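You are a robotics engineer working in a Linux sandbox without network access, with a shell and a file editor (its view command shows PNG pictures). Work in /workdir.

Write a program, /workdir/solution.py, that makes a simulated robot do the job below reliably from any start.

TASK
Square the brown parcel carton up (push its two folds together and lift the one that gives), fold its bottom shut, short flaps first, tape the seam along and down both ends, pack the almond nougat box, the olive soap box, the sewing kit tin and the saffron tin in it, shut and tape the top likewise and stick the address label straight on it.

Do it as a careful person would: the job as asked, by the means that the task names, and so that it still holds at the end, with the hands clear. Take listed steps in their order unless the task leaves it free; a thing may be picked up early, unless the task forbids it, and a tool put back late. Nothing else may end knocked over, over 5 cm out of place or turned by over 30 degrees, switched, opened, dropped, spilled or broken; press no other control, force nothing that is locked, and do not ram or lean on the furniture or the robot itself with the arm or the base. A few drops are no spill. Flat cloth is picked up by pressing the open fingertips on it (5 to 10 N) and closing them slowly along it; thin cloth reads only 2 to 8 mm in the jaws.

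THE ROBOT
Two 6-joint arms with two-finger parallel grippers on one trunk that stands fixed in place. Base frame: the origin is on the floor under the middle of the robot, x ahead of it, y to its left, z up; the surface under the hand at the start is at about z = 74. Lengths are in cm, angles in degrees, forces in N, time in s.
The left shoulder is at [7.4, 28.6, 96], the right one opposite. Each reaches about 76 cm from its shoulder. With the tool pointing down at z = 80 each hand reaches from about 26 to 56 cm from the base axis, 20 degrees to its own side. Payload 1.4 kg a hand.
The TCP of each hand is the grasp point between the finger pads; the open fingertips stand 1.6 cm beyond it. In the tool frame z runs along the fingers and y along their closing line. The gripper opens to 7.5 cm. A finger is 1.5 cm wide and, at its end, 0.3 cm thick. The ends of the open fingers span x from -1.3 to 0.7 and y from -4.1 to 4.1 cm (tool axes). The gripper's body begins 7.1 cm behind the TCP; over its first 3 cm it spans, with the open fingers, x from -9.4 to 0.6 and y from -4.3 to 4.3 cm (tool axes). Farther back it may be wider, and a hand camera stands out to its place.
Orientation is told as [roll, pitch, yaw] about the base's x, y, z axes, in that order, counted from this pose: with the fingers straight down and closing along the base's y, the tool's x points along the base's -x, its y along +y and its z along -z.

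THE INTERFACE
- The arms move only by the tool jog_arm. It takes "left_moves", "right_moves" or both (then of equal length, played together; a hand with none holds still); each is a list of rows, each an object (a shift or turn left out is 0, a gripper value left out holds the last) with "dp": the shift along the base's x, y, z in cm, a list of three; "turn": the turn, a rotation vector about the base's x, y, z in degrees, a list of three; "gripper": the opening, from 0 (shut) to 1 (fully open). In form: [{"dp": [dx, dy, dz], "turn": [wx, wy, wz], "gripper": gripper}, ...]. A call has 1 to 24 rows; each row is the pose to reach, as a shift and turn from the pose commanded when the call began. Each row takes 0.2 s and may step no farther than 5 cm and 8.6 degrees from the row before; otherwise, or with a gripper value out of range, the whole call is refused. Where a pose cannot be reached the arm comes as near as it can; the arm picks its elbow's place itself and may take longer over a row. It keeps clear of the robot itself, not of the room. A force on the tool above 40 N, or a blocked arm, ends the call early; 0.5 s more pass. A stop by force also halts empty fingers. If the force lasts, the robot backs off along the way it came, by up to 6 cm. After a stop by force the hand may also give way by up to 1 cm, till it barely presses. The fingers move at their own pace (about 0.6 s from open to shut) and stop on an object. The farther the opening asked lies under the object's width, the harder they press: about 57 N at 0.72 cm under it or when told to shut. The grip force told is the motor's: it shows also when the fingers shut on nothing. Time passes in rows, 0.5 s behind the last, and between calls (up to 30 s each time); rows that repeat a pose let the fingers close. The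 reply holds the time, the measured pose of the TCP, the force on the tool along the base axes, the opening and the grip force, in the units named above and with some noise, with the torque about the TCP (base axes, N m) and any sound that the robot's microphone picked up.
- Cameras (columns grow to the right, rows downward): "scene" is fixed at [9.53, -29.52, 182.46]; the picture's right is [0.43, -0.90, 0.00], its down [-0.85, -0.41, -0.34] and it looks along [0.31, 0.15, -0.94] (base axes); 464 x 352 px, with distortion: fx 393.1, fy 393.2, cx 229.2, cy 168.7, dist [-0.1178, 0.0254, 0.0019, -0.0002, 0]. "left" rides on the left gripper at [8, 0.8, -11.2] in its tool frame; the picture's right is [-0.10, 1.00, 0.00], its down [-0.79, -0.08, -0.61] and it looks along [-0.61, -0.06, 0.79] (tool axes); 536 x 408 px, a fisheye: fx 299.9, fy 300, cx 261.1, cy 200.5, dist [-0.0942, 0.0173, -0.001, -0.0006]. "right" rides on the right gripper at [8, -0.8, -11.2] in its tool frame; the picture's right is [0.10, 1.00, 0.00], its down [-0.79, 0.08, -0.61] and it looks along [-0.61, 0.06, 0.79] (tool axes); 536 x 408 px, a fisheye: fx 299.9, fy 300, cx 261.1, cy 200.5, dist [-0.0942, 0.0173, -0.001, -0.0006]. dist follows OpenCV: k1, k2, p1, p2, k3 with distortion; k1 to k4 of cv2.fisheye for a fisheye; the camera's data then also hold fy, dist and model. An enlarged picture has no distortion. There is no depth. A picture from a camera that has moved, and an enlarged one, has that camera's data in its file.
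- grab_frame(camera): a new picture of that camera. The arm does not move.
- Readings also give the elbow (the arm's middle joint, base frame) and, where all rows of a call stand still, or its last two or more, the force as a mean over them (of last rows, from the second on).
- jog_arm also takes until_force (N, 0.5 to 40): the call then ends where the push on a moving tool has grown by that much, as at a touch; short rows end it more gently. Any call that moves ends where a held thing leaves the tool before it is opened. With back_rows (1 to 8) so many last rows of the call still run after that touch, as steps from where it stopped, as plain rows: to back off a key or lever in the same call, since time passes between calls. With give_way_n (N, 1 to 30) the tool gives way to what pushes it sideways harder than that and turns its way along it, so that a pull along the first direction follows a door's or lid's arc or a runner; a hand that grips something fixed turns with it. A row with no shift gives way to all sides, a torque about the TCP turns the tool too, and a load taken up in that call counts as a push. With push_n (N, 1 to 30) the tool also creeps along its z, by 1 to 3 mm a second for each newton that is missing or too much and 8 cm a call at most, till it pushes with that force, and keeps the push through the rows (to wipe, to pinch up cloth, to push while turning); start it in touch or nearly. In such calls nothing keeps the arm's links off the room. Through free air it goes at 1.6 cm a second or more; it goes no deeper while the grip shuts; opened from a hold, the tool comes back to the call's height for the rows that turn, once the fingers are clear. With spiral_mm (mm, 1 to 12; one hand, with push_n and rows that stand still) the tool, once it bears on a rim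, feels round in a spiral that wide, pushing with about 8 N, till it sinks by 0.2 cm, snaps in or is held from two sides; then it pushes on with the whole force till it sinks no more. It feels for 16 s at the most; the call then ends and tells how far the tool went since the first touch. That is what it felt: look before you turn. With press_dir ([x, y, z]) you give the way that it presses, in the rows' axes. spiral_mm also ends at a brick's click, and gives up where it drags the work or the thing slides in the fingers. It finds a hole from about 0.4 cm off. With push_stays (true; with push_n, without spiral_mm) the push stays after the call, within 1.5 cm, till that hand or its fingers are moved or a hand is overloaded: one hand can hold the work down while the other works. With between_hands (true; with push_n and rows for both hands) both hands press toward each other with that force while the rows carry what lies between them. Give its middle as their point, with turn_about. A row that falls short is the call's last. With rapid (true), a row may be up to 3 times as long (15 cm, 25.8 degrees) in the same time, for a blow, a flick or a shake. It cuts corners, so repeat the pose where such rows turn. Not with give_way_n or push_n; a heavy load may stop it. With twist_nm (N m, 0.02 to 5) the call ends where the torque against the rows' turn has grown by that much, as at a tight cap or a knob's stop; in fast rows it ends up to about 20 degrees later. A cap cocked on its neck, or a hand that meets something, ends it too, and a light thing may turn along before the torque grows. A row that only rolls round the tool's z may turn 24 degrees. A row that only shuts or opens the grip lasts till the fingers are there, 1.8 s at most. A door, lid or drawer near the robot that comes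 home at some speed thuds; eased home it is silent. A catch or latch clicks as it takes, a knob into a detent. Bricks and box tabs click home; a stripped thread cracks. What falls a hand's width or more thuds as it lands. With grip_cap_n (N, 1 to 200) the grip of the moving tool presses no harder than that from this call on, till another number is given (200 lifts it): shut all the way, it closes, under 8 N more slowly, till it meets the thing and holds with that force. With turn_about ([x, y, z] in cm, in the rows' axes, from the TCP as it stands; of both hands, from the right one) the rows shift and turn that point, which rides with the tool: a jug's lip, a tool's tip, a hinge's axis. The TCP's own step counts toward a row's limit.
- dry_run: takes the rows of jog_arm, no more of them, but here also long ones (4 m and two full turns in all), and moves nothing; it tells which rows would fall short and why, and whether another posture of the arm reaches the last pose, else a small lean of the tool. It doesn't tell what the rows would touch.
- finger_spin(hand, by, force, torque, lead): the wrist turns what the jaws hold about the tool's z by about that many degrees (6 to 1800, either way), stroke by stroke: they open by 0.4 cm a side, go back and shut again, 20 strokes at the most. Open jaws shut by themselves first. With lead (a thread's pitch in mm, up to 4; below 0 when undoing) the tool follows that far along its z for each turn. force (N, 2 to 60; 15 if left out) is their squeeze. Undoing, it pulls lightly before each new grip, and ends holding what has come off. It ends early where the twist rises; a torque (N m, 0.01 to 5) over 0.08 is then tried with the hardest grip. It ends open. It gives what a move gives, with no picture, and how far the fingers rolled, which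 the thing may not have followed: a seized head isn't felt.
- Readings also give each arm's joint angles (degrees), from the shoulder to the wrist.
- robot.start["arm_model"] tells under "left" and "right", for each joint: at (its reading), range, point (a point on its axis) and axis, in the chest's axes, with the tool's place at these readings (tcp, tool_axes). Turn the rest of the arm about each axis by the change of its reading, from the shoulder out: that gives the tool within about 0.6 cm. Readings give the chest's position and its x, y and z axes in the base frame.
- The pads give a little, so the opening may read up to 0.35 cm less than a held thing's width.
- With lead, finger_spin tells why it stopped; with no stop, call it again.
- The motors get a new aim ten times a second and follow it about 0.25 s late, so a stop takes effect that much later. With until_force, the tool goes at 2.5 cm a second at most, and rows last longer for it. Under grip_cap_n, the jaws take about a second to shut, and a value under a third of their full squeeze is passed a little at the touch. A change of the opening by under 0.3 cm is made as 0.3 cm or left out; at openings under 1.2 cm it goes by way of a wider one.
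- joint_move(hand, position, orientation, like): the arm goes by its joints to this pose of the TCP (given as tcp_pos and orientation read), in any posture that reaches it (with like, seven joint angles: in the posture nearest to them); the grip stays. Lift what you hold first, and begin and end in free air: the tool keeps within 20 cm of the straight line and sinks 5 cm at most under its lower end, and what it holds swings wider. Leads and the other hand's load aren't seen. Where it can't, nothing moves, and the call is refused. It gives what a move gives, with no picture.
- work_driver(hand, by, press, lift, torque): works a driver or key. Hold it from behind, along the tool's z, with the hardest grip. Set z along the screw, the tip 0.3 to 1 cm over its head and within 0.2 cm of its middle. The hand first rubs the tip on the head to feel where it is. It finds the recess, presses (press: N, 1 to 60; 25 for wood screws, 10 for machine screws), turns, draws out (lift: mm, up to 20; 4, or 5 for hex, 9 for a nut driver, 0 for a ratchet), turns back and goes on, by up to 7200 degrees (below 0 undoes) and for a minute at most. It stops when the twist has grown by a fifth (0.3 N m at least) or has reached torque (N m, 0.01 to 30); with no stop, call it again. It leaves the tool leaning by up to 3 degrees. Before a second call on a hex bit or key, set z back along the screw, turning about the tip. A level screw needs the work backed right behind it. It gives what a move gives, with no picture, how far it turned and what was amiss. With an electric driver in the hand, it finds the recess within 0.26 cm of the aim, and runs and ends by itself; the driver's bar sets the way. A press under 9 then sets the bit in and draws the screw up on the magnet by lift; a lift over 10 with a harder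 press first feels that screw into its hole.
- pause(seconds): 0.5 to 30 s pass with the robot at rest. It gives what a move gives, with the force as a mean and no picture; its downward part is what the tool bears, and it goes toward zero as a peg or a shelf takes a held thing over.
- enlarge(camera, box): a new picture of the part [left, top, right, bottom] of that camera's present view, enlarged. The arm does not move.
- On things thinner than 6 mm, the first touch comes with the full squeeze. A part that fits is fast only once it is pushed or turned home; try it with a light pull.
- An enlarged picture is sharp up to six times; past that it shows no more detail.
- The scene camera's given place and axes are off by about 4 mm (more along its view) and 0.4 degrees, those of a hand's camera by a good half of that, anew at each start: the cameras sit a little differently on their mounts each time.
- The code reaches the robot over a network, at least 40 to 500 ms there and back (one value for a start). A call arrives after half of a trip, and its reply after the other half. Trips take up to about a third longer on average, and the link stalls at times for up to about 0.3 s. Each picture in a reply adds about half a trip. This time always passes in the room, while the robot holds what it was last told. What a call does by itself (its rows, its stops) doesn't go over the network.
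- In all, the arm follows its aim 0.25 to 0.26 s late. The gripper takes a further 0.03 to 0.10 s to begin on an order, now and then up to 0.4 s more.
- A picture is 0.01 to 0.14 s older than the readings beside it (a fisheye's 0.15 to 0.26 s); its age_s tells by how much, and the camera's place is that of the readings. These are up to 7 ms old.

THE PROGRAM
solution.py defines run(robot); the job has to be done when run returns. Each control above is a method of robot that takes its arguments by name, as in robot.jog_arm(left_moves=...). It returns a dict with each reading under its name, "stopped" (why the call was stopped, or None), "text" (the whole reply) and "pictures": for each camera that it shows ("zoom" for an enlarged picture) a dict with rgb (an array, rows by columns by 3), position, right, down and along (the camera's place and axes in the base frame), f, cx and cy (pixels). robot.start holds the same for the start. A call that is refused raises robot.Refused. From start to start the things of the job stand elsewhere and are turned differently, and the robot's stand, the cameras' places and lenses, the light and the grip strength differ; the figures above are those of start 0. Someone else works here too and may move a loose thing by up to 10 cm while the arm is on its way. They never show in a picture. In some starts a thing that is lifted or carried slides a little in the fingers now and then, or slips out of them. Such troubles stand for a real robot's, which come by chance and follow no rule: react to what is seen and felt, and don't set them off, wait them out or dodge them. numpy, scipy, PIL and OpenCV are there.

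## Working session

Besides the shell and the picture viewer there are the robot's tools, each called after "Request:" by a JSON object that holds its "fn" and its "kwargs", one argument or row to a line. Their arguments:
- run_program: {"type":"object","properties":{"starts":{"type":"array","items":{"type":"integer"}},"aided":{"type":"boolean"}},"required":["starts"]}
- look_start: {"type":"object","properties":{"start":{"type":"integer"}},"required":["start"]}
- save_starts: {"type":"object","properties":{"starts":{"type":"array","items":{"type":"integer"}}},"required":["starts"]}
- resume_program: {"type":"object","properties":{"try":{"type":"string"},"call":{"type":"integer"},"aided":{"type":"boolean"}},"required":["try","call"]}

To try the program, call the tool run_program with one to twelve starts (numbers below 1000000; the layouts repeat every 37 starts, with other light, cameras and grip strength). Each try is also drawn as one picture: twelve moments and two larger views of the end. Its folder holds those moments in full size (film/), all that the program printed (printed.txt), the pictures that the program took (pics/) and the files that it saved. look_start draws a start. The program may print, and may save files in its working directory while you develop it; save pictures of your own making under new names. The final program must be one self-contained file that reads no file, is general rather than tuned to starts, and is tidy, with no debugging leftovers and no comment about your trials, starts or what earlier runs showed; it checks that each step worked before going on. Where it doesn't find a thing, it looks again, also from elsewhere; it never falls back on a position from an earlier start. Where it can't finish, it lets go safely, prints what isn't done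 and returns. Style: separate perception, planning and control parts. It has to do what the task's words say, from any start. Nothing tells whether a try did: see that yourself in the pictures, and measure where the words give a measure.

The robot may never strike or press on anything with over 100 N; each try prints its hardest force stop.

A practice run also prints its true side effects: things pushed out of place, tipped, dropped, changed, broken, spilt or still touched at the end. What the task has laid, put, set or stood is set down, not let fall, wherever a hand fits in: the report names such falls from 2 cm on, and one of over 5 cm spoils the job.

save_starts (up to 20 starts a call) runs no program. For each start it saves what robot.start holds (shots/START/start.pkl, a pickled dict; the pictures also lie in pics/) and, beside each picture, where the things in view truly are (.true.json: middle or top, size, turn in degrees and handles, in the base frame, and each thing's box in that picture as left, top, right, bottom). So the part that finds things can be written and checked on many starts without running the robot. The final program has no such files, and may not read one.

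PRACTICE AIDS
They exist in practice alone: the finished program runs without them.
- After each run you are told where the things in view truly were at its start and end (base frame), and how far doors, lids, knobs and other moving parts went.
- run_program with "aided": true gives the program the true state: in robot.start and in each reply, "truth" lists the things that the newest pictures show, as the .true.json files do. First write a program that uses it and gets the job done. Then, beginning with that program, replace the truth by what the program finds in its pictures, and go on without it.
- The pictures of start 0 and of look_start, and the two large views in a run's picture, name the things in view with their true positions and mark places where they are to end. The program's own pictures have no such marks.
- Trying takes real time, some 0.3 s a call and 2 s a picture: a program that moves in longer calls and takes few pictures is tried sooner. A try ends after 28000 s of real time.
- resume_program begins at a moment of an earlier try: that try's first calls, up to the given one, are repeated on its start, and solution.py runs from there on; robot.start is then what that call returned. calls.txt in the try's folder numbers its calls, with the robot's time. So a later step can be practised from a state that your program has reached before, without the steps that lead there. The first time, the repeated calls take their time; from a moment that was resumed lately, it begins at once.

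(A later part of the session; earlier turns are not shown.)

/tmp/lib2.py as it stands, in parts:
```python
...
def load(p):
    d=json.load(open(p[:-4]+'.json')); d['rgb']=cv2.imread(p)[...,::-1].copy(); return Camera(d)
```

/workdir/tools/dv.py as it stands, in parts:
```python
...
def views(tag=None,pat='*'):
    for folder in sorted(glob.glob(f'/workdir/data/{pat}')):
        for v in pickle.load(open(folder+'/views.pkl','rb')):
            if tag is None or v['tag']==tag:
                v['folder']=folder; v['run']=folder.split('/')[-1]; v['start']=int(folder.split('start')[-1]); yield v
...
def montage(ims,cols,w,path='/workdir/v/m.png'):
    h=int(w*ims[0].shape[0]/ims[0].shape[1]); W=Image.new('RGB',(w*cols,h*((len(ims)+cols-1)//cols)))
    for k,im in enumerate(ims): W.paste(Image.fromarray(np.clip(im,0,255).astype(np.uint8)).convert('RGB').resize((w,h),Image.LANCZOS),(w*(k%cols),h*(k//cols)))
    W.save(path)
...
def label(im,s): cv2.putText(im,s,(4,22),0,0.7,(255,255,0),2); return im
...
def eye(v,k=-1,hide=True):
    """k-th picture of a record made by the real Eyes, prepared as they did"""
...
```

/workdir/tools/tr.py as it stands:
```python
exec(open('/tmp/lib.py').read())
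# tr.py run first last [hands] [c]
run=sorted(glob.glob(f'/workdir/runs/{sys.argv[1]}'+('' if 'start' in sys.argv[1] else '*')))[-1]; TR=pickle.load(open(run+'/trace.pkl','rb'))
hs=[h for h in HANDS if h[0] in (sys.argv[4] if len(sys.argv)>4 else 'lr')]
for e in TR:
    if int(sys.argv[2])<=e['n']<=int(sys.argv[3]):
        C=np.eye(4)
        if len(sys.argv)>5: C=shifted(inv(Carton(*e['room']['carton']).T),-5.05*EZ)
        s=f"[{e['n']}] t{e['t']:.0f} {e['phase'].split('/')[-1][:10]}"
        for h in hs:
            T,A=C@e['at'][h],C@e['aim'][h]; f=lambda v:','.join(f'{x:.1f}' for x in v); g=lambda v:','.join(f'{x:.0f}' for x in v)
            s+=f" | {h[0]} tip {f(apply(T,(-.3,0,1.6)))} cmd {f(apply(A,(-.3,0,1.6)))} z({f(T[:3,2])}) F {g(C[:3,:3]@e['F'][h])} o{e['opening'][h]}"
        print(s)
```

```bash
cd /workdir; for r in 28 3; do echo "### $r"; awk '/^== /{s=$2} s==3' runs/149_start$r/log.txt | cut -c1-200; done; echo "### 20"; awk '/^== /{s=$2} s==10' runs/149_start20/log.txt | cut -c1-200; echo "### 14";  awk '/^== /{s=$2} s==10' runs/149_start14/log.txt | cut -c1-200 | head -30
```

```text
### 28
== 3 tape the bottom [157] t494
  [159] close_look gun [53.8, 26.9] 1 err [0.0, -0.2, 0.0] -0
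  [161] close_look gun [54.0, 27.2] 2 err [0.2, 0.1, 0.0] 0
  STOP 164 tape_seam/take_gun stopped in row 9 (left hand): the held thing left the tool; the commanded pose is now the measured one
  [170] close_look gun [48.2, 32.1] -32 err [2.1, 2.4, 0.2] 2
  [172] close_look gun [47.7, 32.7] -34 err [1.6, 3.0, 0.2] -1
  [174] close_look gun [48.0, 32.4] -34 err [1.9, 2.7, 0.2] -1
  [180] gun_grip [-12.3, -1.3, 0.2] -2.1 true [-11.1, -1.9, 0.3] -10.8 roller err [8.6, 4.1, -3.6]
  [187] sight_roller read err [5.0, 8.3, -4.9] seen err [1.5, 10.1, -5.0] true n -5.4
  [189] gun_grip [-12.9, -1.3, 0.2] -9.5 true [-11.8, -1.9, 0.1] -14.0 roller err [4.2, 1.6, -8.9]
  [190] sight_roller read err [1.8, 4.2, -8.9] seen err [0.2, 5.6, -9.0] true n -2.1
  [206] gun_grip [-13.1, -2.2, 0.4] 33.7 true [-12.4, -2.6, -0.2] 39.2 roller err [1.6, 10.1, -1.9]
  [209] gun_grip [-13.2, -2.2, 0.4] 32.0 true [-12.4, -2.6, -0.2] 47.5 roller err [-1.8, 12.3, -0.6]
  [212] gun_grip [-13.5, -2.2, 0.4] 33.2 true [-12.6, -2.7, -0.3] 54.4 roller err [-4.0, 13.7, -0.5]
  [220] carton taped [45.1, 0.8, -40.0, 90.0] moved [0.8, -2.0, 6.8] err [0.2, -0.1, 0.7] corner 88/87.7 tilt 90 dz -0.1 {'near': 53, 'left': 92, 'right': 99, 'far': 53} 
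  [220] seam_covered close=False False
  [225] carton taped [45.1, 0.8, -40.0, 90.0] moved [0.0, 0.1, 0.0] err [0.2, 0.0, 0.7] corner 90/87.7 tilt 90 dz -0.1 {'near': 53, 'left': 92, 'right': 99, 'far': 53} 
  [225] seam_covered close=True False
  [225] taped () False
  [236] find RAISED
FAILED 236 Failure('the gun is nowhere to be seen') find:1879 < outer:2902 < tape_seam:2639 < run:2962
### 3
== 3 tape the bottom [154] t490
  [156] close_look gun [59.2, 31.7] -3 err [0.3, 0.5, 0.0] 0
  [158] close_look gun [59.4, 31.6] -3 err [0.5, 0.4, 0.0] 0
  [164] gun_grip [-9.7, -1.3, 0.2] -9.6 true [-9.0, -1.3, -0.3] -5.3 roller err [-1.9, -0.2, -1.3]
  [171] sight_roller read err [-1.0, -0.3, -0.4] seen err [-0.1, 0.5, -0.5] true n 1.4
  [173] gun_grip [-9.4, -1.3, 0.2] -7.6 true [-9.6, -1.3, -0.5] -8.8 roller err [-0.2, 0.1, 0.5]
  [174] sight_roller read err [-0.2, -0.1, 0.5] seen err [-0.2, 0.3, -0.2] true n 0.8
  [184] sight_roller read err [0.0, -0.3, -0.2] seen err [-0.1, 0.3, -0.1] true n 0.8
  [186] sight_roller read err [0.1, -0.2, -0.3] seen err [0.0, -0.0, -0.0] true n -0.4
  [188] sight_roller read err [-0.2, -0.2, -0.3] seen err [-0.1, -0.1, -0.1] true n -0.3
  HEARD 194 last_wall/roll snap
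  HEARD 198 return_gun/travel thud
  STOP 198 return_gun/travel stopped in row 15 (left hand): the held thing left the tool; the commanded pose is now the measured one
  [204] gun_grip [-9.4, -1.5, 0.2] 38.0 true [2.6, -8.3, 26.3] 150.1 roller err [-23.7, 2.6, 5.0]
  SHORT 208 tape_seam/return_gun left  row 9 (row 9: joint 4 at its end (1 is at the shoulder); short by 0.5 cm and 2.0 degrees)
  [212] carton taped [43.6, 3.5, -47.9, 90.0] moved [-0.1, 0.0, 0.0] err [-0.2, 0.3, 1.1] corner 88/88.3 tilt 90 dz -0.1 {'near': 90, 'left': 95, 'right': 98, 'far': 90} 
  [212] seam_covered close=False True
  [216] taped () True
  [229] find RAISED
FAILED 229 Failure('the gun is nowhere to be seen') find:1879 < outer:2902 < tape_seam:2639 < run:2962
### 20
== 10 tape the top [359] t1070
  [361] close_look gun [42.6, 31.7] 6 err [0.1, 0.4, 0.0] 1
  [363] close_look gun [42.6, 31.6] 6 err [0.1, 0.3, 0.0] 1
  STOP 365 tape_seam/take_gun stopped in row 14 (left hand): the held thing left the tool; the commanded pose is now the measured one
  [367] close_look gun [42.9, 29.3] -4 err [0.2, 0.3, 0.0] 1
  [369] close_look gun [42.9, 29.3] -4 err [0.2, 0.3, 0.0] 1
  [371] close_look gun [43.1, 29.2] -5 err [0.4, 0.2, 0.0] 0
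  STOP 374 tape_seam/take_gun stopped in row 10 (left hand): the held thing left the tool; the commanded pose is now the measured one
  [379] close_look gun [36.9, 28.8] -22 err [0.0, 0.0, 0.0] -1
  [381] close_look gun [36.9, 29.1] -21 err [0.0, 0.3, 0.0] 0
  [383] close_look gun [37.0, 29.1] -21 err [0.1, 0.3, 0.0] 0
  STOP 385 tape_seam/take_gun stopped in row 7 (left hand): the held thing left the tool; the commanded pose is now the measured one
  [387] close_look gun [36.5, 29.6] -24 err [-0.0, 0.2, 0.0] 0
  [389] close_look gun [36.4, 29.7] -24 err [-0.1, 0.3, 0.0] 0
  [395] gun_grip [-10.0, -1.3, 0.2] -6.9 true [-10.0, -1.5, -0.8] -2.7 roller err [-2.2, 1.1, -1.1]
  [401] sight_roller read err [-2.6, -0.1, -0.4] seen err None true n 2.5
  [403] gun_grip [-10.1, -1.3, 0.2] -6.9 true [-10.0, -1.5, -1.0] -3.4 roller err [-2.0, 1.8, -0.2]
  [404] sight_roller read err [-2.8, -0.0, -0.3] seen err None true n 2.7
  [413] sight_roller read err [-2.7, -1.9, 0.1] seen err [-0.3, -2.1, 0.3] true n 2.4
  [415] sight_roller read err [-2.6, -1.6, -0.9] seen err [-0.9, -2.0, -0.2] true n 2.6
  [417] sight_roller read err [-3.1, -1.2, -1.7] seen err None true n 3.1
  [432] gun_grip [-9.4, -0.9, 0.3] 33.0 true [-9.9, -1.4, -0.9] 34.9 roller err [-1.7, 0.0, 1.3]
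  [435] gun_grip [-9.5, -0.9, 0.3] 33.7 true [-10.1, -1.3, -0.9] 44.2 roller err [-4.9, 1.3, 2.7]
  [438] gun_grip [-9.9, -0.9, 0.3] 51.2 true [-10.5, -1.4, -0.8] 53.8 roller err [-2.2, 0.4, 0.9]
  [446] carton taped [42.5, 9.3, -39.3, 90.0] moved [3.2, 3.9, 4.5] err [1.9, 3.0, 1.1] corner 90/87.8 tilt 90 dz -0.3 {'near': 53, 'left': 89, 'far': 53, 'right': 103} {'near': 90, 'left': 90}
  [446] seam_covered close=False False
  [449] carton taped [40.6, 6.3, -40.8, 90.0] moved [-1.9, -3.0, -1.5] err [-0.1, -0.0, -0.4] corner 90/87.8 tilt 90 dz -0.3 {'near': 53, 'left': 89, 'far': 53, 'right': 103} {'near': 90, 'left': 90}
  [449] seam_covered close=True False
  [449] taped () False
  [452] find gun [38.0, 25.4] 31 err [1.0, -3.0, 0.0] 53
  [459] carton settle [41.0, 6.2, -42.3, 90.0] moved [-1.0, 0.2, -2.3] err [-0.3, 0.0, -0.3] corner 90/87.8 tilt 90 dz -0.4 {'near': 53, 'left': 89, 'right': 103, 'far': 53} {'near': 90}
FAILED 459 Failure('the tape does not cover the seam') tape_seam:2643 < run:2962
### 14
== 10 tape the top [366] t1133
  [368] close_look gun [45.6, 37.0] 1 err [0.4, 0.2, 0.0] 0
  [370] close_look gun [46.0, 37.0] 1 err [0.8, 0.2, 0.0] -0
  STOP 373 tape_seam/take_gun stopped in row 24 (left hand): the arm was blocked; the commanded pose is now the measured one
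  [376] gun_grip [-10.0, -1.3, 0.2] -5.0 true [-9.5, -1.6, -0.3] -0.3 roller err [-2.0, -0.0, -1.5]
  [383] sight_roller read err [-2.7, 0.1, -0.7] seen err [0.1, 0.5, -0.5] true n 3.1
  [385] gun_grip [-9.5, -1.3, 0.2] 1.6 true [-9.7, -1.4, -0.5] 0.3 roller err [0.1, 0.4, -0.2]
  [386] sight_roller read err [-0.2, 0.3, -0.2] seen err [0.1, 0.5, -0.6] true n 0.5
  HEARD 398 return_gun/travel snap
  [403] gun_grip [-9.8, -0.8, 0.2] 32.6 true [-10.0, -1.7, -0.7] 34.2 roller err [-1.3, -0.6, 0.8]
  [406] gun_grip [-9.7, -0.8, 0.2] 37.6 true [-10.1, -1.6, -0.8] 39.3 roller err [-1.4, -0.5, 1.0]
  [413] carton taped [39.7, 6.4, -39.7, 90.0] moved [0.0, 0.0, -0.3] err [-0.0, -0.1, 0.0] corner 90/90 tilt 90 dz -0.5 {'near': 90, 'left': 90} {}
  [413] seam_covered close=False False
  [418] carton taped [40.0, 6.7, -39.7, 90.0] moved [0.2, 0.2, 0.0] err [0.2, 0.1, 0.0] corner 90/90 tilt 90 dz -0.5 {'near': 90, 'left': 90} {}
  [418] seam_covered close=True False
  [418] taped () False
  [419] find gun [45.5, 36.8] 1 err [0.3, 0.2, 0.0] 1
  [421] close_look gun [45.6, 36.7] -0 err [0.4, 0.1, 0.0] -0
  [423] close_look gun [45.7, 36.9] 0 err [0.5, 0.3, 0.0] 0
  STOP 426 tape_seam/take_gun stopped in row 24 (left hand): the arm was blocked; the commanded pose is now the measured one
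  [429] gun_grip [-10.0, -1.3, 0.2] -2.9 true [-9.5, -1.6, -0.3] 2.3 roller err [-2.1, -0.0, -1.6]
  [436] sight_roller read err [-2.7, 0.2, -0.6] seen err [0.3, 0.7, -0.5] true n 3.0
  [438] gun_grip [-9.4, -1.3, 0.2] 4.2 true [-9.7, -1.4, -0.5] 2.9 roller err [0.1, 0.5, -0.1]
  [439] sight_roller read err [-0.2, 0.4, -0.1] seen err [0.1, 0.5, -0.4] true n 0.6
  [446] gun_grip [-9.4, -1.0, 0.2] 4.8 true [-9.7, -1.4, -0.6] 2.3 roller err [0.3, -0.1, 0.2]
  [447] sight_roller read err [0.2, 0.1, 0.2] seen err [0.0, -0.2, 0.3] true n 0.2
  HEARD 449 first_wall/roll snap, rip
  [456] sight_roller read err [0.4, -0.2, -0.0] seen err [0.2, 0.4, 0.1] true n 0.1
  [458] sight_roller read err [0.3, -0.7, -0.1] seen err [0.4, 0.2, 0.2] true n -0.9
  [460] sight_roller read err [0.4, -0.7, -0.4] seen err [0.2, -0.2, 0.2] true n -0.8
```

```bash
cd /workdir; python3 tools/tr.py 149_start28 158 186 l | cut -c1-130; echo; python3 tools/tr.py 149_start3 155 165 l | cut -c1-130;  python3 tools/tr.py 149_start3 192 210 l | cut -c1-130; echo; python3 tools/tr.py 149_start20 360 400 l | cut -c1-130
```

```text
[158] t499 travel | l tip 44.0,25.2,82.6 cmd 44.2,25.0,82.3 z(-0.0,0.0,-1.0) F -1,1,0 o5.46
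[160] t504 pick | l tip 43.7,25.2,75.5 cmd 43.6,25.1,75.3 z(0.0,0.0,-1.0) F 1,0,1 o5.46
[162] t509 pick | l tip 43.5,25.2,75.3 cmd 43.6,25.1,75.3 z(0.0,0.0,-1.0) F -1,0,-1 o2.2
[163] t513 take_gun | l tip 47.2,24.8,97.3 cmd 48.5,25.0,99.1 z(0.5,-0.0,-0.9) F 2,1,-3 o2.2
[164] t516 take_gun | l tip 51.6,25.0,108.6 cmd 52.6,24.9,112.2 z(0.9,0.0,-0.5) F -1,0,-1 o0.0
[165] t521 take_gun | l tip 53.0,25.3,118.0 cmd 53.9,25.2,121.3 z(0.9,0.0,0.5) F 0,-0,2 o0.0
[166] t522 take_gun | l tip 53.0,25.3,118.0 cmd 53.9,25.2,121.3 z(0.9,0.0,0.5) F -1,-0,0 o0.0
[168] t530 travel | l tip 42.6,25.0,79.0 cmd 43.6,25.1,82.3 z(-0.1,0.0,-1.0) F 5,-1,-2 o5.46
[169] t532 true_up | l tip 43.6,25.1,81.9 cmd 43.6,25.1,82.3 z(-0.0,-0.0,-1.0) F 1,-0,-1 o5.46
[171] t534 travel | l tip 38.3,36.1,81.7 cmd 38.6,36.0,82.3 z(-0.0,0.0,-1.0) F 3,-0,-0 o5.46
[173] t540 pick | l tip 38.2,37.2,75.3 cmd 38.2,37.0,75.3 z(-0.0,0.0,-1.0) F -0,0,1 o5.46
[175] t544 pick | l tip 37.9,37.2,75.1 cmd 38.2,37.0,75.3 z(-0.0,0.0,-1.0) F -0,0,0 o2.2
[176] t549 take_gun | l tip 43.3,37.0,96.9 cmd 44.3,36.5,98.8 z(0.4,-0.3,-0.9) F -0,-1,-4 o2.2
[178] t556 take_gun | l tip 54.6,36.5,116.7 cmd 54.4,36.6,119.8 z(0.8,-0.5,0.4) F -2,-1,-4 o2.2
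[179] t557 take_gun | l tip 54.6,36.5,116.7 cmd 54.4,36.6,119.8 z(0.8,-0.5,0.4) F -1,-0,-3 o2.17
[182] t564 travel | l tip 59.3,15.1,127.6 cmd 58.9,14.8,131.4 z(0.7,-0.7,0.0) F -2,1,-7 o2.17
[184] t573 travel | l tip 59.3,15.1,127.7 cmd 58.9,14.8,131.4 z(0.7,-0.7,0.0) F -2,-0,-7 o2.17
[185] t576 tape_seam | l tip 59.3,15.1,127.7 cmd 58.9,14.8,131.4 z(0.7,-0.7,0.0) F -1,0,-5 o2.17
[186] t578 roll | l tip 59.4,15.1,127.7 cmd 58.9,14.8,131.4 z(0.7,-0.7,0.0) F -2,1,-6 o2.17

[155] t496 travel | l tip 48.7,29.9,82.0 cmd 48.7,30.3,82.3 z(0.0,-0.0,-1.0) F -4,-0,-0 o5.47
[157] t501 pick | l tip 49.5,30.1,75.5 cmd 49.0,30.5,75.3 z(0.0,-0.0,-1.0) F -0,-0,2 o5.47
[159] t506 pick | l tip 49.4,30.1,75.1 cmd 49.0,30.5,75.3 z(0.0,-0.0,-1.0) F 3,-0,0 o2.19
[160] t511 take_gun | l tip 50.8,29.7,96.6 cmd 52.1,30.5,99.2 z(0.5,-0.0,-0.9) F 2,0,-2 o2.19
[162] t518 take_gun | l tip 55.6,30.1,116.1 cmd 53.9,30.5,121.4 z(0.9,-0.0,0.4) F 1,1,-4 o2.19
[163] t520 take_gun | l tip 55.6,30.1,116.1 cmd 53.9,30.5,121.4 z(0.9,-0.0,0.5) F -1,-0,-3 o2.18
[192] t591 roll | l tip 23.8,-17.0,111.2 cmd 23.4,-16.4,114.9 z(0.6,-0.8,0.1) F 0,-2,-4 o2.18
[193] t595 roll | l tip 23.8,-16.8,106.6 cmd 25.8,-14.7,108.2 z(0.6,-0.8,0.1) F -3,-3,-1 o2.19
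[194] t599 roll | l tip 30.8,-10.6,125.3 cmd 30.2,-9.2,130.5 z(0.6,-0.8,0.1) F -1,1,-6 o2.18
[195] t602 roll | l tip 55.8,12.3,123.6 cmd 54.8,12.7,128.4 z(0.7,-0.7,0.1) F -6,1,-8 o2.18
[196] t604 withdraw | l tip 55.8,12.3,123.7 cmd 54.8,12.7,128.4 z(0.7,-0.7,0.1) F -3,-0,-5 o2.18
[197] t609 travel | l tip 55.8,12.3,123.8 cmd 54.8,12.7,128.4 z(0.7,-0.7,0.1) F -2,-0,-5 o2.18
[198] t612 travel | l tip 53.4,30.4,119.1 cmd 52.4,30.4,124.0 z(1.0,-0.1,0.2) F 1,-0,1 o0.0
[199] t614 travel | l tip 54.2,31.1,114.6 cmd 53.3,31.1,119.1 z(1.0,-0.0,0.1) F 1,-0,1 o0.0
[200] t615 return_gun | l tip 54.2,31.1,114.6 cmd 53.3,31.1,119.1 z(1.0,-0.0,0.1) F 0,-0,0 o0.0
[201] t618 return_gun | l tip 51.3,31.1,106.0 cmd 50.7,31.1,110.9 z(0.9,-0.0,-0.5) F -1,-1,-2 o0.0
[202] t622 return_gun | l tip 47.0,31.2,101.4 cmd 46.8,31.1,106.3 z(0.4,-0.0,-0.9) F -2,0,-3 o0.0
[203] t623 return_gun | l tip 47.0,31.2,101.4 cmd 46.8,31.1,106.3 z(0.4,-0.0,-0.9) F -2,0,-1 o0.0
[206] t632 return_gun | l tip 69.8,30.3,94.8 cmd 68.9,30.3,99.5 z(0.9,-0.0,-0.4) F 0,-0,0 o0.0
[207] t635 return_gun | l tip 59.4,30.5,87.2 cmd 58.9,30.7,92.2 z(0.6,-0.0,-0.8) F -3,-0,-1 o0.0
[208] t638 return_gun | l tip 52.9,30.9,81.1 cmd 52.9,30.9,81.1 z(0.0,-0.0,-1.0) F 4,-0,-1 o0.0
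[209] t639 return_gun | l tip 54.3,30.9,82.7 cmd 53.0,30.9,81.1 z(0.1,-0.0,-1.0) F 0,-0,2 o5.49
[210] t640 return_gun | l tip 49.5,31.1,84.0 cmd 48.9,31.2,83.3 z(0.0,0.0,-1.0) F -9,0,-0 o5.49

[360] t1075 travel | l tip 32.6,28.7,82.5 cmd 32.7,28.7,82.3 z(0.0,0.0,-1.0) F 1,0,0 o5.52
[362] t1080 pick | l tip 32.7,28.9,75.5 cmd 32.6,28.9,75.3 z(0.0,0.0,-1.0) F 0,0,1 o5.52
[364] t1085 pick | l tip 32.6,28.9,75.3 cmd 32.6,28.9,75.3 z(0.0,-0.0,-1.0) F -0,-0,0 o2.18
[365] t1088 take_gun | l tip 37.2,29.0,93.0 cmd 37.2,29.0,93.0 z(0.3,0.0,-0.9) F 1,-0,2 o0.92
[366] t1090 travel | l tip 32.8,28.9,82.7 cmd 32.6,28.9,82.3 z(0.0,0.0,-1.0) F -1,-0,2 o5.52
[368] t1092 travel | l tip 32.6,28.5,82.5 cmd 32.6,28.4,82.3 z(0.0,0.0,-1.0) F -2,0,-0 o5.52
[370] t1097 pick | l tip 32.8,28.3,75.5 cmd 32.6,28.3,75.3 z(0.0,0.0,-1.0) F -1,0,1 o5.52
[372] t1102 pick | l tip 32.7,28.3,75.3 cmd 32.6,28.3,75.3 z(0.0,-0.0,-1.0) F 1,-0,0 o2.21
[373] t1106 take_gun | l tip 38.9,28.1,96.6 cmd 40.7,28.2,98.8 z(0.4,-0.0,-0.9) F -0,0,-6 o2.21
[374] t1110 take_gun | l tip 47.0,28.1,109.4 cmd 47.9,28.1,113.1 z(0.9,-0.1,-0.4) F 0,-1,-1 o0.0
[375] t1114 take_gun | l tip 53.0,28.3,117.4 cmd 53.9,28.3,121.3 z(0.9,-0.1,0.5) F -1,0,1 o0.0
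[376] t1115 take_gun | l tip 53.0,28.3,117.4 cmd 53.9,28.3,121.3 z(0.9,-0.1,0.5) F -2,0,0 o0.0
[377] t1121 travel | l tip 31.7,28.3,79.0 cmd 32.6,28.3,82.3 z(-0.1,0.0,-1.0) F -2,-0,0 o5.49
[378] t1122 true_up | l tip 32.5,28.3,82.0 cmd 32.6,28.3,82.3 z(-0.0,-0.0,-1.0) F 2,1,-0 o5.49
[380] t1124 travel | l tip 26.8,31.0,82.2 cmd 26.8,31.0,82.3 z(-0.0,0.0,-1.0) F 2,0,0 o5.49
[382] t1129 pick | l tip 26.8,31.2,75.3 cmd 26.8,31.2,75.3 z(-0.0,0.0,-1.0) F 1,0,1 o5.49
[384] t1134 pick | l tip 26.7,31.2,75.2 cmd 26.8,31.2,75.3 z(-0.0,0.0,-1.0) F -1,-1,-0 o2.21
[385] t1137 take_gun | l tip 28.0,31.2,84.1 cmd 28.0,31.2,84.1 z(0.1,-0.0,-1.0) F 0,-1,-0 o0.0
[386] t1138 travel | l tip 26.9,31.1,82.4 cmd 26.8,31.2,82.3 z(0.0,-0.0,-1.0) F 1,-0,0 o5.52
[388] t1143 pick | l tip 26.5,32.2,75.4 cmd 26.5,32.1,75.3 z(0.0,-0.0,-1.0) F 0,0,0 o5.52
[390] t1148 pick | l tip 26.4,32.2,75.3 cmd 26.5,32.1,75.3 z(0.0,-0.0,-1.0) F -1,-0,1 o2.21
[391] t1153 take_gun | l tip 34.5,31.7,96.9 cmd 36.3,31.8,98.6 z(0.4,-0.2,-0.9) F 0,-1,-4 o2.21
[393] t1160 take_gun | l tip 55.2,31.7,116.1 cmd 54.1,31.8,120.5 z(0.8,-0.4,0.4) F -2,-2,-4 o2.21
[394] t1161 take_gun | l tip 55.3,31.7,116.0 cmd 54.1,31.8,120.5 z(0.8,-0.4,0.4) F -0,-1,-4 o2.18
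[397] t1166 travel | l tip 54.0,18.3,116.6 cmd 53.5,18.2,120.8 z(0.7,-0.7,0.1) F -1,0,-7 o2.18
[398] t1170 travel | l tip 54.0,18.2,116.6 cmd 53.5,18.2,120.8 z(0.7,-0.7,0.1) F -0,-1,-6 o2.18
[399] t1174 tape_seam | l tip 54.0,18.2,116.6 cmd 53.5,18.2,120.8 z(0.7,-0.7,0.1) F 1,-0,-4 o2.18
[400] t1175 roll | l tip 54.0,18.2,116.6 cmd 53.5,18.2,120.8 z(0.7,-0.7,0.1) F 0,0,-6 o2.18
```

```bash
cd /workdir; grep -H "held thing left" runs/*/log.txt | sed 's/stopped in//; s/: the held.*//; s#runs/##; s#/log.txt:##' | awk '{print}' | tail -50; ls runs | wc -l; grep -l "== 3 tape" runs/1[3-4]*/log.txt | wc -l
```

```text
130_start22  STOP 113 _run_code/tape_seam  row 15 (right hand)
130_start22  STOP 140 return_gun/travel  row 11 (left hand)
132_start35  STOP 216 stand_at/carry  row 4 (right hand)
132_start35  STOP 360 tape_seam/take_gun  row 24 (left hand)
132_start36  STOP 28 stand_at/carry  row 9 (right hand)
132_start7  STOP 218 stand_at/carry  row 6 (right hand)
133_start2  STOP 30 stand_at/carry  row 5 (right hand)
133_start22  STOP 28 stand_at/carry  row 10 (right hand)
133_start36  STOP 28 stand_at/carry  row 9 (right hand)
138_start35  STOP 249 pack/travel  row 5 (right hand)
142_start8  STOP 232 pack  row 6 (right hand)
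142_start8  STOP 240 pack  row 6 (right hand)
142_start8  STOP 292 pack/travel  row 6 (right hand)
143_start29  STOP 513 tape_seam/return_gun  row 18 (left hand)
144_start66  STOP 163 tape_seam/take_gun  row 10 (left hand)
145_start31  STOP 332 tape_seam/return_gun  row 15 (left hand)
148_start32  STOP 293 pack  row 6 (right hand)
148_start34  STOP 249 pack/travel  row 24 (right hand)
148_start6  STOP 254 pack/travel  row 4 (right hand)
149_start18  STOP 267 pack  row 6 (right hand)
149_start20  STOP 365 tape_seam/take_gun  row 14 (left hand)
149_start20  STOP 374 tape_seam/take_gun  row 10 (left hand)
149_start20  STOP 385 tape_seam/take_gun  row 7 (left hand)
149_start28  STOP 164 tape_seam/take_gun  row 9 (left hand)
149_start3  STOP 198 return_gun/travel  row 15 (left hand)
238
76
```

```bash
cd /workdir; export OMP_NUM_THREADS=1 OPENBLAS_NUM_THREADS=1; cat > /tmp/v35.py <<'E'
exec(open('/workdir/tools/dv.py').read())
ims=[]
g=lambda c:(255*(c.rgb/255.)**0.7).astype(np.uint8)
for run,ns in (('149_start28',(159,170,174,180)),('149_start20',(363,371,383,395))):
  for v in views(None,run):
    if v['n'] in ns and v['pics']: ims.append(label(g(eye(v)),f"{run[-2:]} {v['n']}")); print(run,v['n'],v['truth'].get('red tape gun'))
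for run in ('149_start3','149_start28'):
  v=[v for v in views('find',run)][-1]; print(v['pics'],v['truth'].get('red tape gun'))
  for k in (0,1): ims.append(label(cv2.resize(g(eye(v,k)),(536,408)),run[-2:]))
print(len(ims)); montage(ims,4,480)
E
python3 /tmp/v35.py
```

```text
149_start28 159 {'name': 'red tape gun', 'centre': [53.8, 27.1, 76.9], 'size': [30.7, 12.5, 5.8], 'yaw': 1.0, 'tilt': 0, 'foot_top_z': [74.0, 79.8], 'handles': [[44.5, 25.2, 76.9]]}
149_start28 170 {'name': 'red tape gun', 'centre': [46.1, 29.7, 76.7], 'size': [30.7, 12.5, 5.8], 'yaw': -33.0, 'tilt': 176, 'foot_top_z': [72.7, 80.8], 'handles': [[39.3, 36.2, 76.1]]}
149_start28 174 {'name': 'red tape gun', 'centre': [46.1, 29.7, 76.7], 'size': [30.7, 12.5, 5.8], 'yaw': -33.0, 'tilt': 176, 'foot_top_z': [72.7, 80.8], 'handles': [[39.3, 36.2, 76.1]]}
149_start28 180 {'name': 'red tape gun', 'centre': [53.5, 33.4, 105.2], 'size': [30.7, 12.5, 5.8], 'yaw': -57.0, 'tilt': 103, 'foot_top_z': [89.1, 121.3], 'handles': [[53.2, 36.7, 114.1]]}
149_start20 363 {'name': 'red tape gun', 'centre': [42.5, 31.3, 76.9], 'size': [30.7, 12.5, 5.8], 'yaw': 5.0, 'tilt': 0, 'foot_top_z': [74.0, 79.8], 'handles': [[33.4, 28.7, 76.9]]}
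149_start20 371 {'name': 'red tape gun', 'centre': [42.7, 29.0, 76.9], 'size': [30.7, 12.5, 5.8], 'yaw': -5.0, 'tilt': 0, 'foot_top_z': [74.0, 79.8], 'handles': [[33.3, 28.0, 76.9]]}
149_start20 383 {'name': 'red tape gun', 'centre': [36.9, 28.8, 76.9], 'size': [30.7, 12.5, 5.8], 'yaw': -21.0, 'tilt': 0, 'foot_top_z': [74.0, 79.8], 'handles': [[27.6, 30.6, 76.9]]}
149_start20 395 {'name': 'red tape gun', 'centre': [58.8, 31.3, 106.2], 'size': [30.7, 12.5, 5.8], 'yaw': -30.0, 'tilt': 67, 'foot_top_z': [90.8, 121.7], 'handles': [[54.8, 31.6, 114.9]]}
[(219, 'zoom'), (221, 'left'), (223, 'left'), (225, 'left'), (227, 'left'), (229, 'left')] {'name': 'red tape gun', 'centre': [51.9, 38.6, 76.7], 'size': [30.7, 12.5, 5.8], 'yaw': -24.0, 'tilt': 176, 'foot_top_z': [72.7, 80.8], 'handles': [[44.0, 44.0, 76.1]]}
[(226, 'zoom'), (228, 'left'), (230, 'left'), (232, 'left'), (234, 'left'), (236, 'left')] {'name': 'red tape gun', 'centre': [45.6, 32.9, 76.7], 'size': [30.7, 12.5, 5.8], 'yaw': -35.0, 'tilt': 176, 'foot_top_z': [72.7, 80.8], 'handles': [[39.0, 39.7, 76.1]]}
12
```

View /workdir/v/m.png

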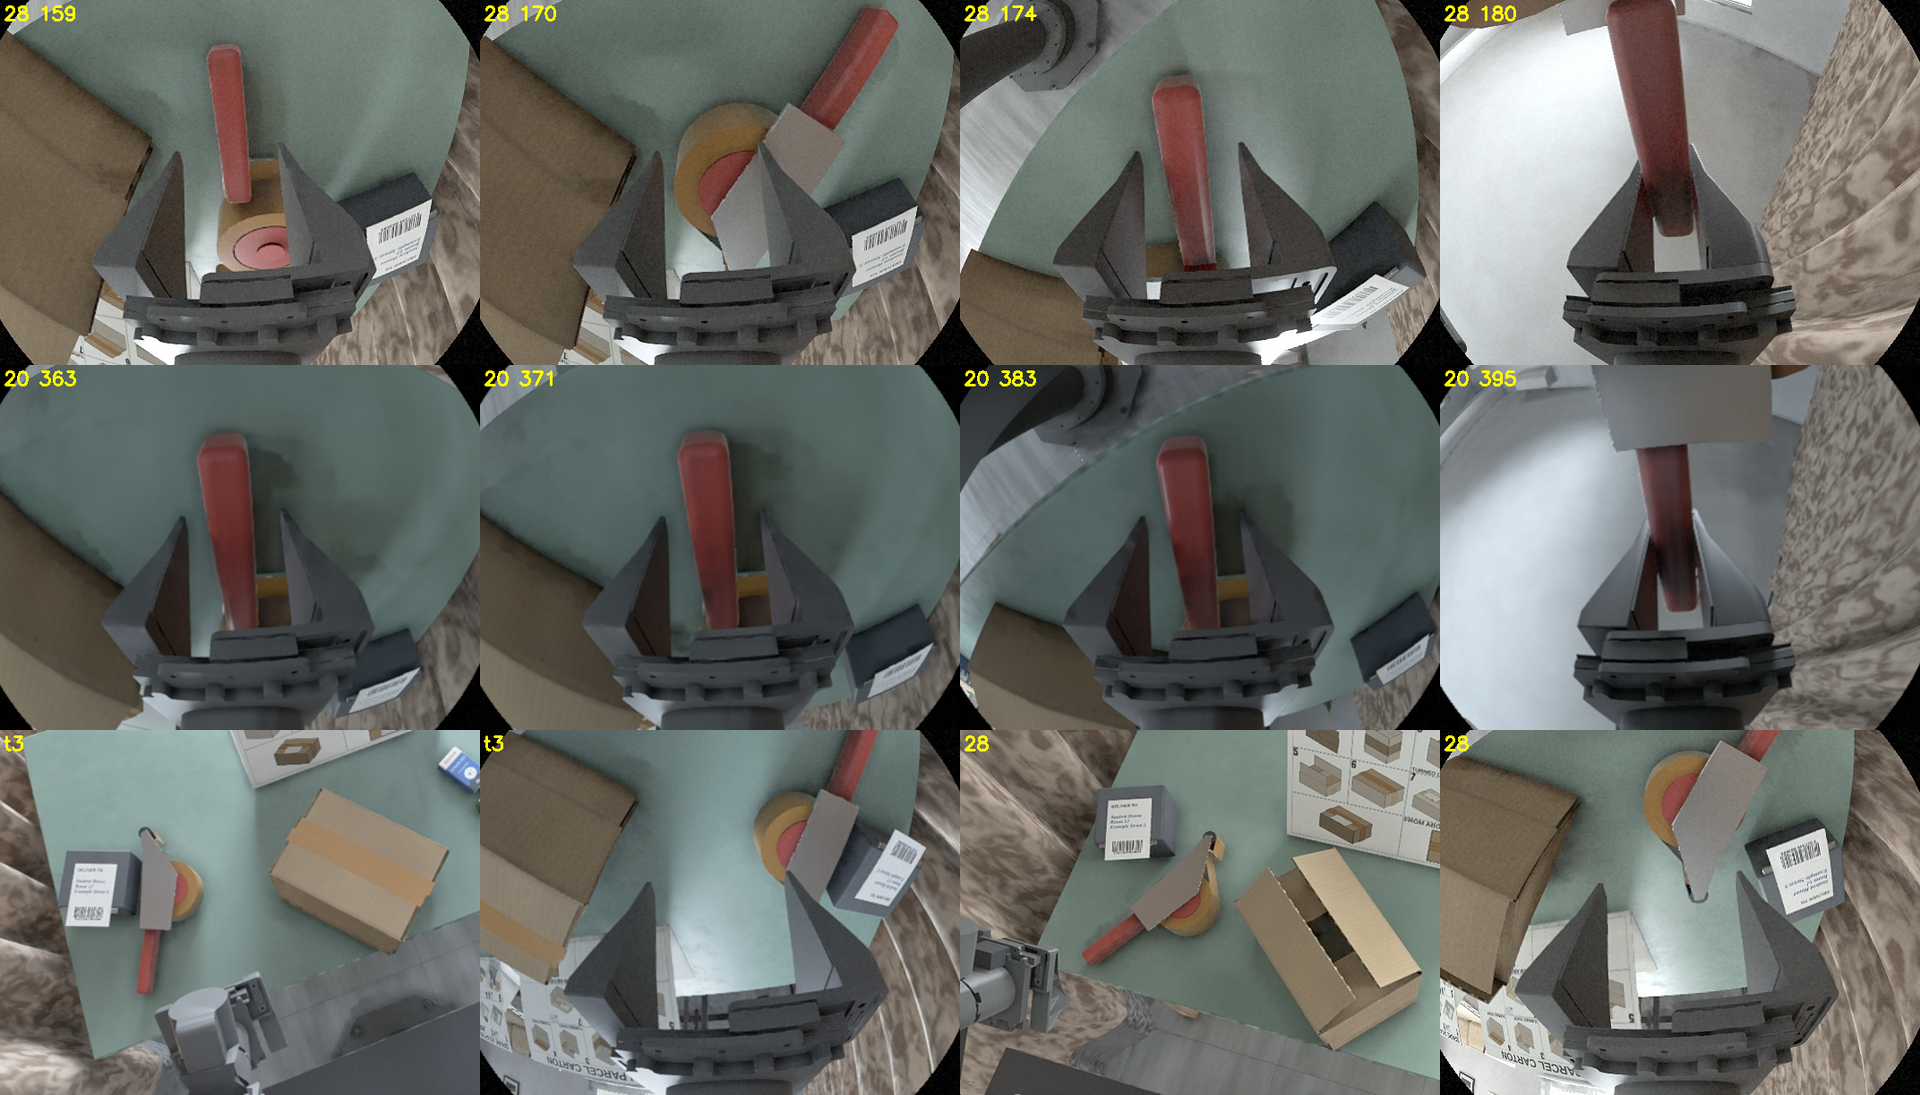

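```bash
cd /workdir; awk '/^== /{s=$2} s==4' runs/149_start7/log.txt | cut -c1-130; python3 tools/tr.py 149_start7 223 226 lr | cut -c1-220; echo; awk '/^== /{s=$2} s==8' runs/149_start17/log.txt | cut -c1-130;  python3 tools/tr.py 149_start17 276 329 r | cut -c1-120; python3 - <<'E'
import pickle,numpy as np
for r in ('149_start7','148_start13'):
    s=pickle.load(open(f'/workdir/runs/{r}/snaps.pkl','rb')); print(np.round(s[4]['rests']['left'][:3],2))
E
```

```text
== 4 turn the carton over [214] t590
  [222] carton turn_over [38.2, 4.5, -31.3, 0.0] moved [-7.7, 1.1, -7.8] err [-0.3, 0.1, 0.1] corner 90/89.0 tilt 0 dz -0.0 {'far'
  [222] bottom_up () False
  SHORT 224 carry/travel right row 15 (row 15: the arm would meet the other arm; short by 2.3 cm and 4.0 degrees)
  SHORT 225 carry/travel right row 1 (row 1: the arm would meet the other arm; short by 2.1 cm and 2.0 degrees)
  SHORT 226 carry/travel right row 1 (row 1: the arm would meet the other arm; short by 2.2 cm and 2.0 degrees)
FAILED 226 Failure('an arm cannot get to where it is needed') travel:1775 < carry:2171 < stand_at:2193 < turn_over:2660 < run:2962
[224] t626 travel | l tip 25.0,29.1,106.7 cmd 25.1,29.0,106.8 z(0.5,-0.0,-0.9) F 1,0,0 o0.0 | r tip 27.6,12.1,94.5 cmd 27.6,12.1,94.5 z(0.9,-0.0,-0.3) F 2,-4,4 o5.95
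[225] t627 travel | l tip 25.0,29.1,106.7 cmd 25.1,29.0,106.8 z(0.5,-0.0,-0.9) F 1,-0,2 o0.0 | r tip 27.6,12.2,94.5 cmd 27.6,12.2,94.5 z(0.9,-0.0,-0.3) F -1,6,5 o5.93
[226] t627 travel | l tip 25.0,29.1,106.7 cmd 25.1,29.0,106.8 z(0.5,-0.0,-0.9) F 2,-0,1 o0.0 | r tip 27.6,12.2,94.4 cmd 27.6,12.2,94.4 z(0.9,-0.0,-0.3) F 1,-0,4 o5.93

== 8 pack the saffron tin [275] t860
  [279] close_look tin UNSEEN
  STOP 280 park/travel stopped in row 3 (right hand): the force on the tool passed its limit at 40 N (the readings are from after 
  [283] find tin [69.9, -26.0] 24 err [0.2, -0.2, 0.0] -2
  [285] close_look tin [72.3, -26.7] 25 err [2.6, -0.9, 0.0] -1
  [288] close_look tin [69.9, -25.9] 33 err [0.2, -0.1, 0.0] 7
  [291] close_look tin [70.3, -25.8] 28 err [0.6, -0.0, 0.0] 2
  [293] close_look tin [70.4, -25.6] 29 err [0.7, 0.2, 0.0] 3
  [296] close_look tin [70.7, -25.8] 27 err [1.0, -0.0, 0.0] 1
  [298] close_look tin [70.5, -25.9] 33 err [0.7, -0.1, 0.0] 7
  [301] close_look tin [66.1, -24.0] 39 err [-3.7, 1.8, 0.0] 13
  [303] close_look tin [70.2, -25.7] 30 err [0.4, 0.1, 0.0] 4
  [305] close_look tin [70.5, -26.1] 27 err [0.7, -0.3, 0.0] 1
  [307] close_look tin [70.8, -26.4] 27 err [1.0, -0.6, 0.0] 1
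  [311] close_look tin [71.5, -25.8] 28 err [1.7, 0.0, 0.0] 2
  STOP 312 pack/pick stopped in row 2 (right hand): the force on the tool passed its limit at 40 N (the readings are from after th
  [313] close_look tin [73.5, -26.6] 25 err [3.7, -0.8, 0.0] 0
  STOP 314 pack/pick stopped in row 3 (right hand): the force on the tool passed its limit at 40 N (the readings are from after th
  [316] close_look tin [71.7, -26.1] 26 err [1.7, -0.3, 0.0] 2
  [319] close_look tin [70.5, -25.8] 28 err [0.5, -0.0, 0.0] 4
  [321] close_look tin UNSEEN
  [329] packed True [('nougat', [-4.2, 1.5, -3.4], 0), ('soap', [3.4, 1.6, -3.1], 3), ('kit', [-4.4, 2.6, -0.9], 0), ('tin', [3.7,
[277] t868 travel | r tip 70.3,-27.0,80.6 cmd 70.9,-26.9,81.6 z(0.5,-0.5,-0.7) F -8,-4,-1 o7.48
[278] t869 true_up | r tip 71.7,-26.7,82.7 cmd 70.9,-26.9,81.6 z(0.6,-0.5,-0.7) F -8,-2,-0 o7.48
[280] t871 travel | r tip 69.2,-28.3,79.2 cmd 69.2,-28.3,79.2 z(0.5,-0.5,-0.7) F 10,2,0 o7.48
[282] t877 travel | r tip 18.7,-50.7,105.0 cmd 18.6,-50.9,104.8 z(0.3,-0.4,-0.9) F 0,-0,1 o7.48
[284] t884 travel | r tip 70.4,-26.7,81.5 cmd 70.9,-26.9,81.6 z(0.5,-0.4,-0.7) F -9,-3,-0 o7.48
[286] t885 travel | r tip 73.6,-26.9,82.3 cmd 73.4,-27.4,81.6 z(0.6,-0.3,-0.7) F 11,2,1 o7.48
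[287] t886 true_up | r tip 73.3,-27.5,81.3 cmd 73.4,-27.4,81.6 z(0.6,-0.3,-0.7) F 10,3,0 o7.48
[289] t888 travel | r tip 70.7,-27.0,80.5 cmd 71.0,-26.6,81.6 z(0.6,-0.4,-0.7) F 1,1,-0 o7.48
[290] t889 true_up | r tip 70.9,-26.6,81.5 cmd 71.0,-26.6,81.6 z(0.6,-0.4,-0.7) F 2,0,-2 o7.48
[292] t894 pick | r tip 71.6,-26.6,76.0 cmd 71.4,-26.7,75.1 z(0.6,-0.4,-0.7) F -11,-2,2 o7.48
[294] t896 pick | r tip 71.4,-26.5,81.7 cmd 71.4,-26.7,81.6 z(0.6,-0.4,-0.7) F 2,1,-1 o7.48
[295] t897 travel | r tip 71.5,-26.4,81.7 cmd 71.5,-26.4,81.6 z(0.6,-0.4,-0.7) F 2,-1,0 o7.48
[297] t901 pick | r tip 71.9,-26.5,76.1 cmd 71.7,-26.7,75.1 z(0.6,-0.4,-0.7) F 2,1,1 o7.48
[299] t903 pick | r tip 71.7,-26.5,82.3 cmd 71.7,-26.7,81.6 z(0.6,-0.4,-0.7) F -10,-3,-1 o7.48
[300] t904 travel | r tip 71.7,-26.3,81.6 cmd 71.7,-26.6,81.6 z(0.6,-0.4,-0.7) F 8,2,-0 o7.48
[302] t906 travel | r tip 67.0,-24.9,81.9 cmd 66.9,-25.0,81.6 z(0.4,-0.5,-0.7) F 10,3,-0 o7.48
[304] t908 travel | r tip 71.4,-26.3,82.2 cmd 71.3,-26.5,81.6 z(0.6,-0.4,-0.7) F 4,1,0 o7.48
[306] t913 pick | r tip 71.8,-26.5,76.2 cmd 71.6,-26.9,75.1 z(0.6,-0.4,-0.7) F 2,1,-0 o7.48
[308] t914 pick | r tip 71.2,-26.7,81.2 cmd 71.6,-26.9,81.6 z(0.6,-0.4,-0.7) F -2,-0,-2 o7.48
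[309] t916 travel | r tip 71.7,-26.4,82.5 cmd 71.4,-26.3,81.6 z(0.6,-0.4,-0.7) F 2,-0,0 o7.48
[310] t916 true_up | r tip 71.3,-26.3,81.4 cmd 71.4,-26.3,81.6 z(0.5,-0.4,-0.7) F -9,-3,0 o7.48
[312] t918 pick | r tip 70.5,-26.1,78.7 cmd 70.5,-26.1,78.7 z(0.5,-0.5,-0.7) F 10,3,-1 o7.48
[314] t920 pick | r tip 69.7,-26.1,77.7 cmd 69.7,-26.1,77.7 z(0.5,-0.4,-0.8) F 4,1,-2 o7.48
[315] t922 travel | r tip 74.8,-27.1,81.9 cmd 74.6,-27.3,81.6 z(0.6,-0.3,-0.7) F 6,1,0 o7.48
[317] t924 travel | r tip 73.2,-26.9,82.6 cmd 72.8,-26.8,81.6 z(0.7,-0.3,-0.7) F 8,1,1 o7.48
[318] t925 true_up | r tip 72.7,-26.9,81.5 cmd 72.8,-26.8,81.6 z(0.6,-0.3,-0.7) F 6,2,-0 o7.48
[320] t929 pick | r tip 71.6,-26.6,75.4 cmd 71.6,-26.5,75.1 z(0.7,-0.3,-0.7) F -1,-0,2 o7.48
[322] t933 pick | r tip 71.9,-26.6,75.6 cmd 71.6,-26.5,75.1 z(0.7,-0.3,-0.7) F -0,-0,-0 o4.58
[323] t935 pack | r tip 71.2,-26.6,80.4 cmd 71.6,-26.5,81.6 z(0.6,-0.3,-0.7) F 5,-0,-1 o4.58
[325] t942 travel | r tip 46.8,-3.9,96.9 cmd 47.1,-4.0,97.0 z(0.5,0.1,-0.9) F 4,5,2 o4.58
[326] t946 pack | r tip 47.8,-6.0,80.5 cmd 47.8,-6.2,79.7 z(0.3,-0.1,-0.9) F 2,1,4 o4.55
[327] t947 pack | r tip 47.9,-6.0,80.2 cmd 47.8,-6.2,79.7 z(0.3,-0.1,-0.9) F 2,2,2 o5.65
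[328] t950 pack | r tip 47.0,-4.0,96.6 cmd 47.1,-4.0,97.0 z(0.5,0.1,-0.9) F 2,1,1 o5.65
[[ -0.87   0.     0.5   24.  ]
 [  0.     1.     0.    29.  ]
 [ -0.5    0.    -0.87 108.  ]]
[[ -0.87   0.     0.5   24.  ]
 [  0.     1.     0.    29.  ]
 [ -0.5    0.    -0.87 108.  ]]
```

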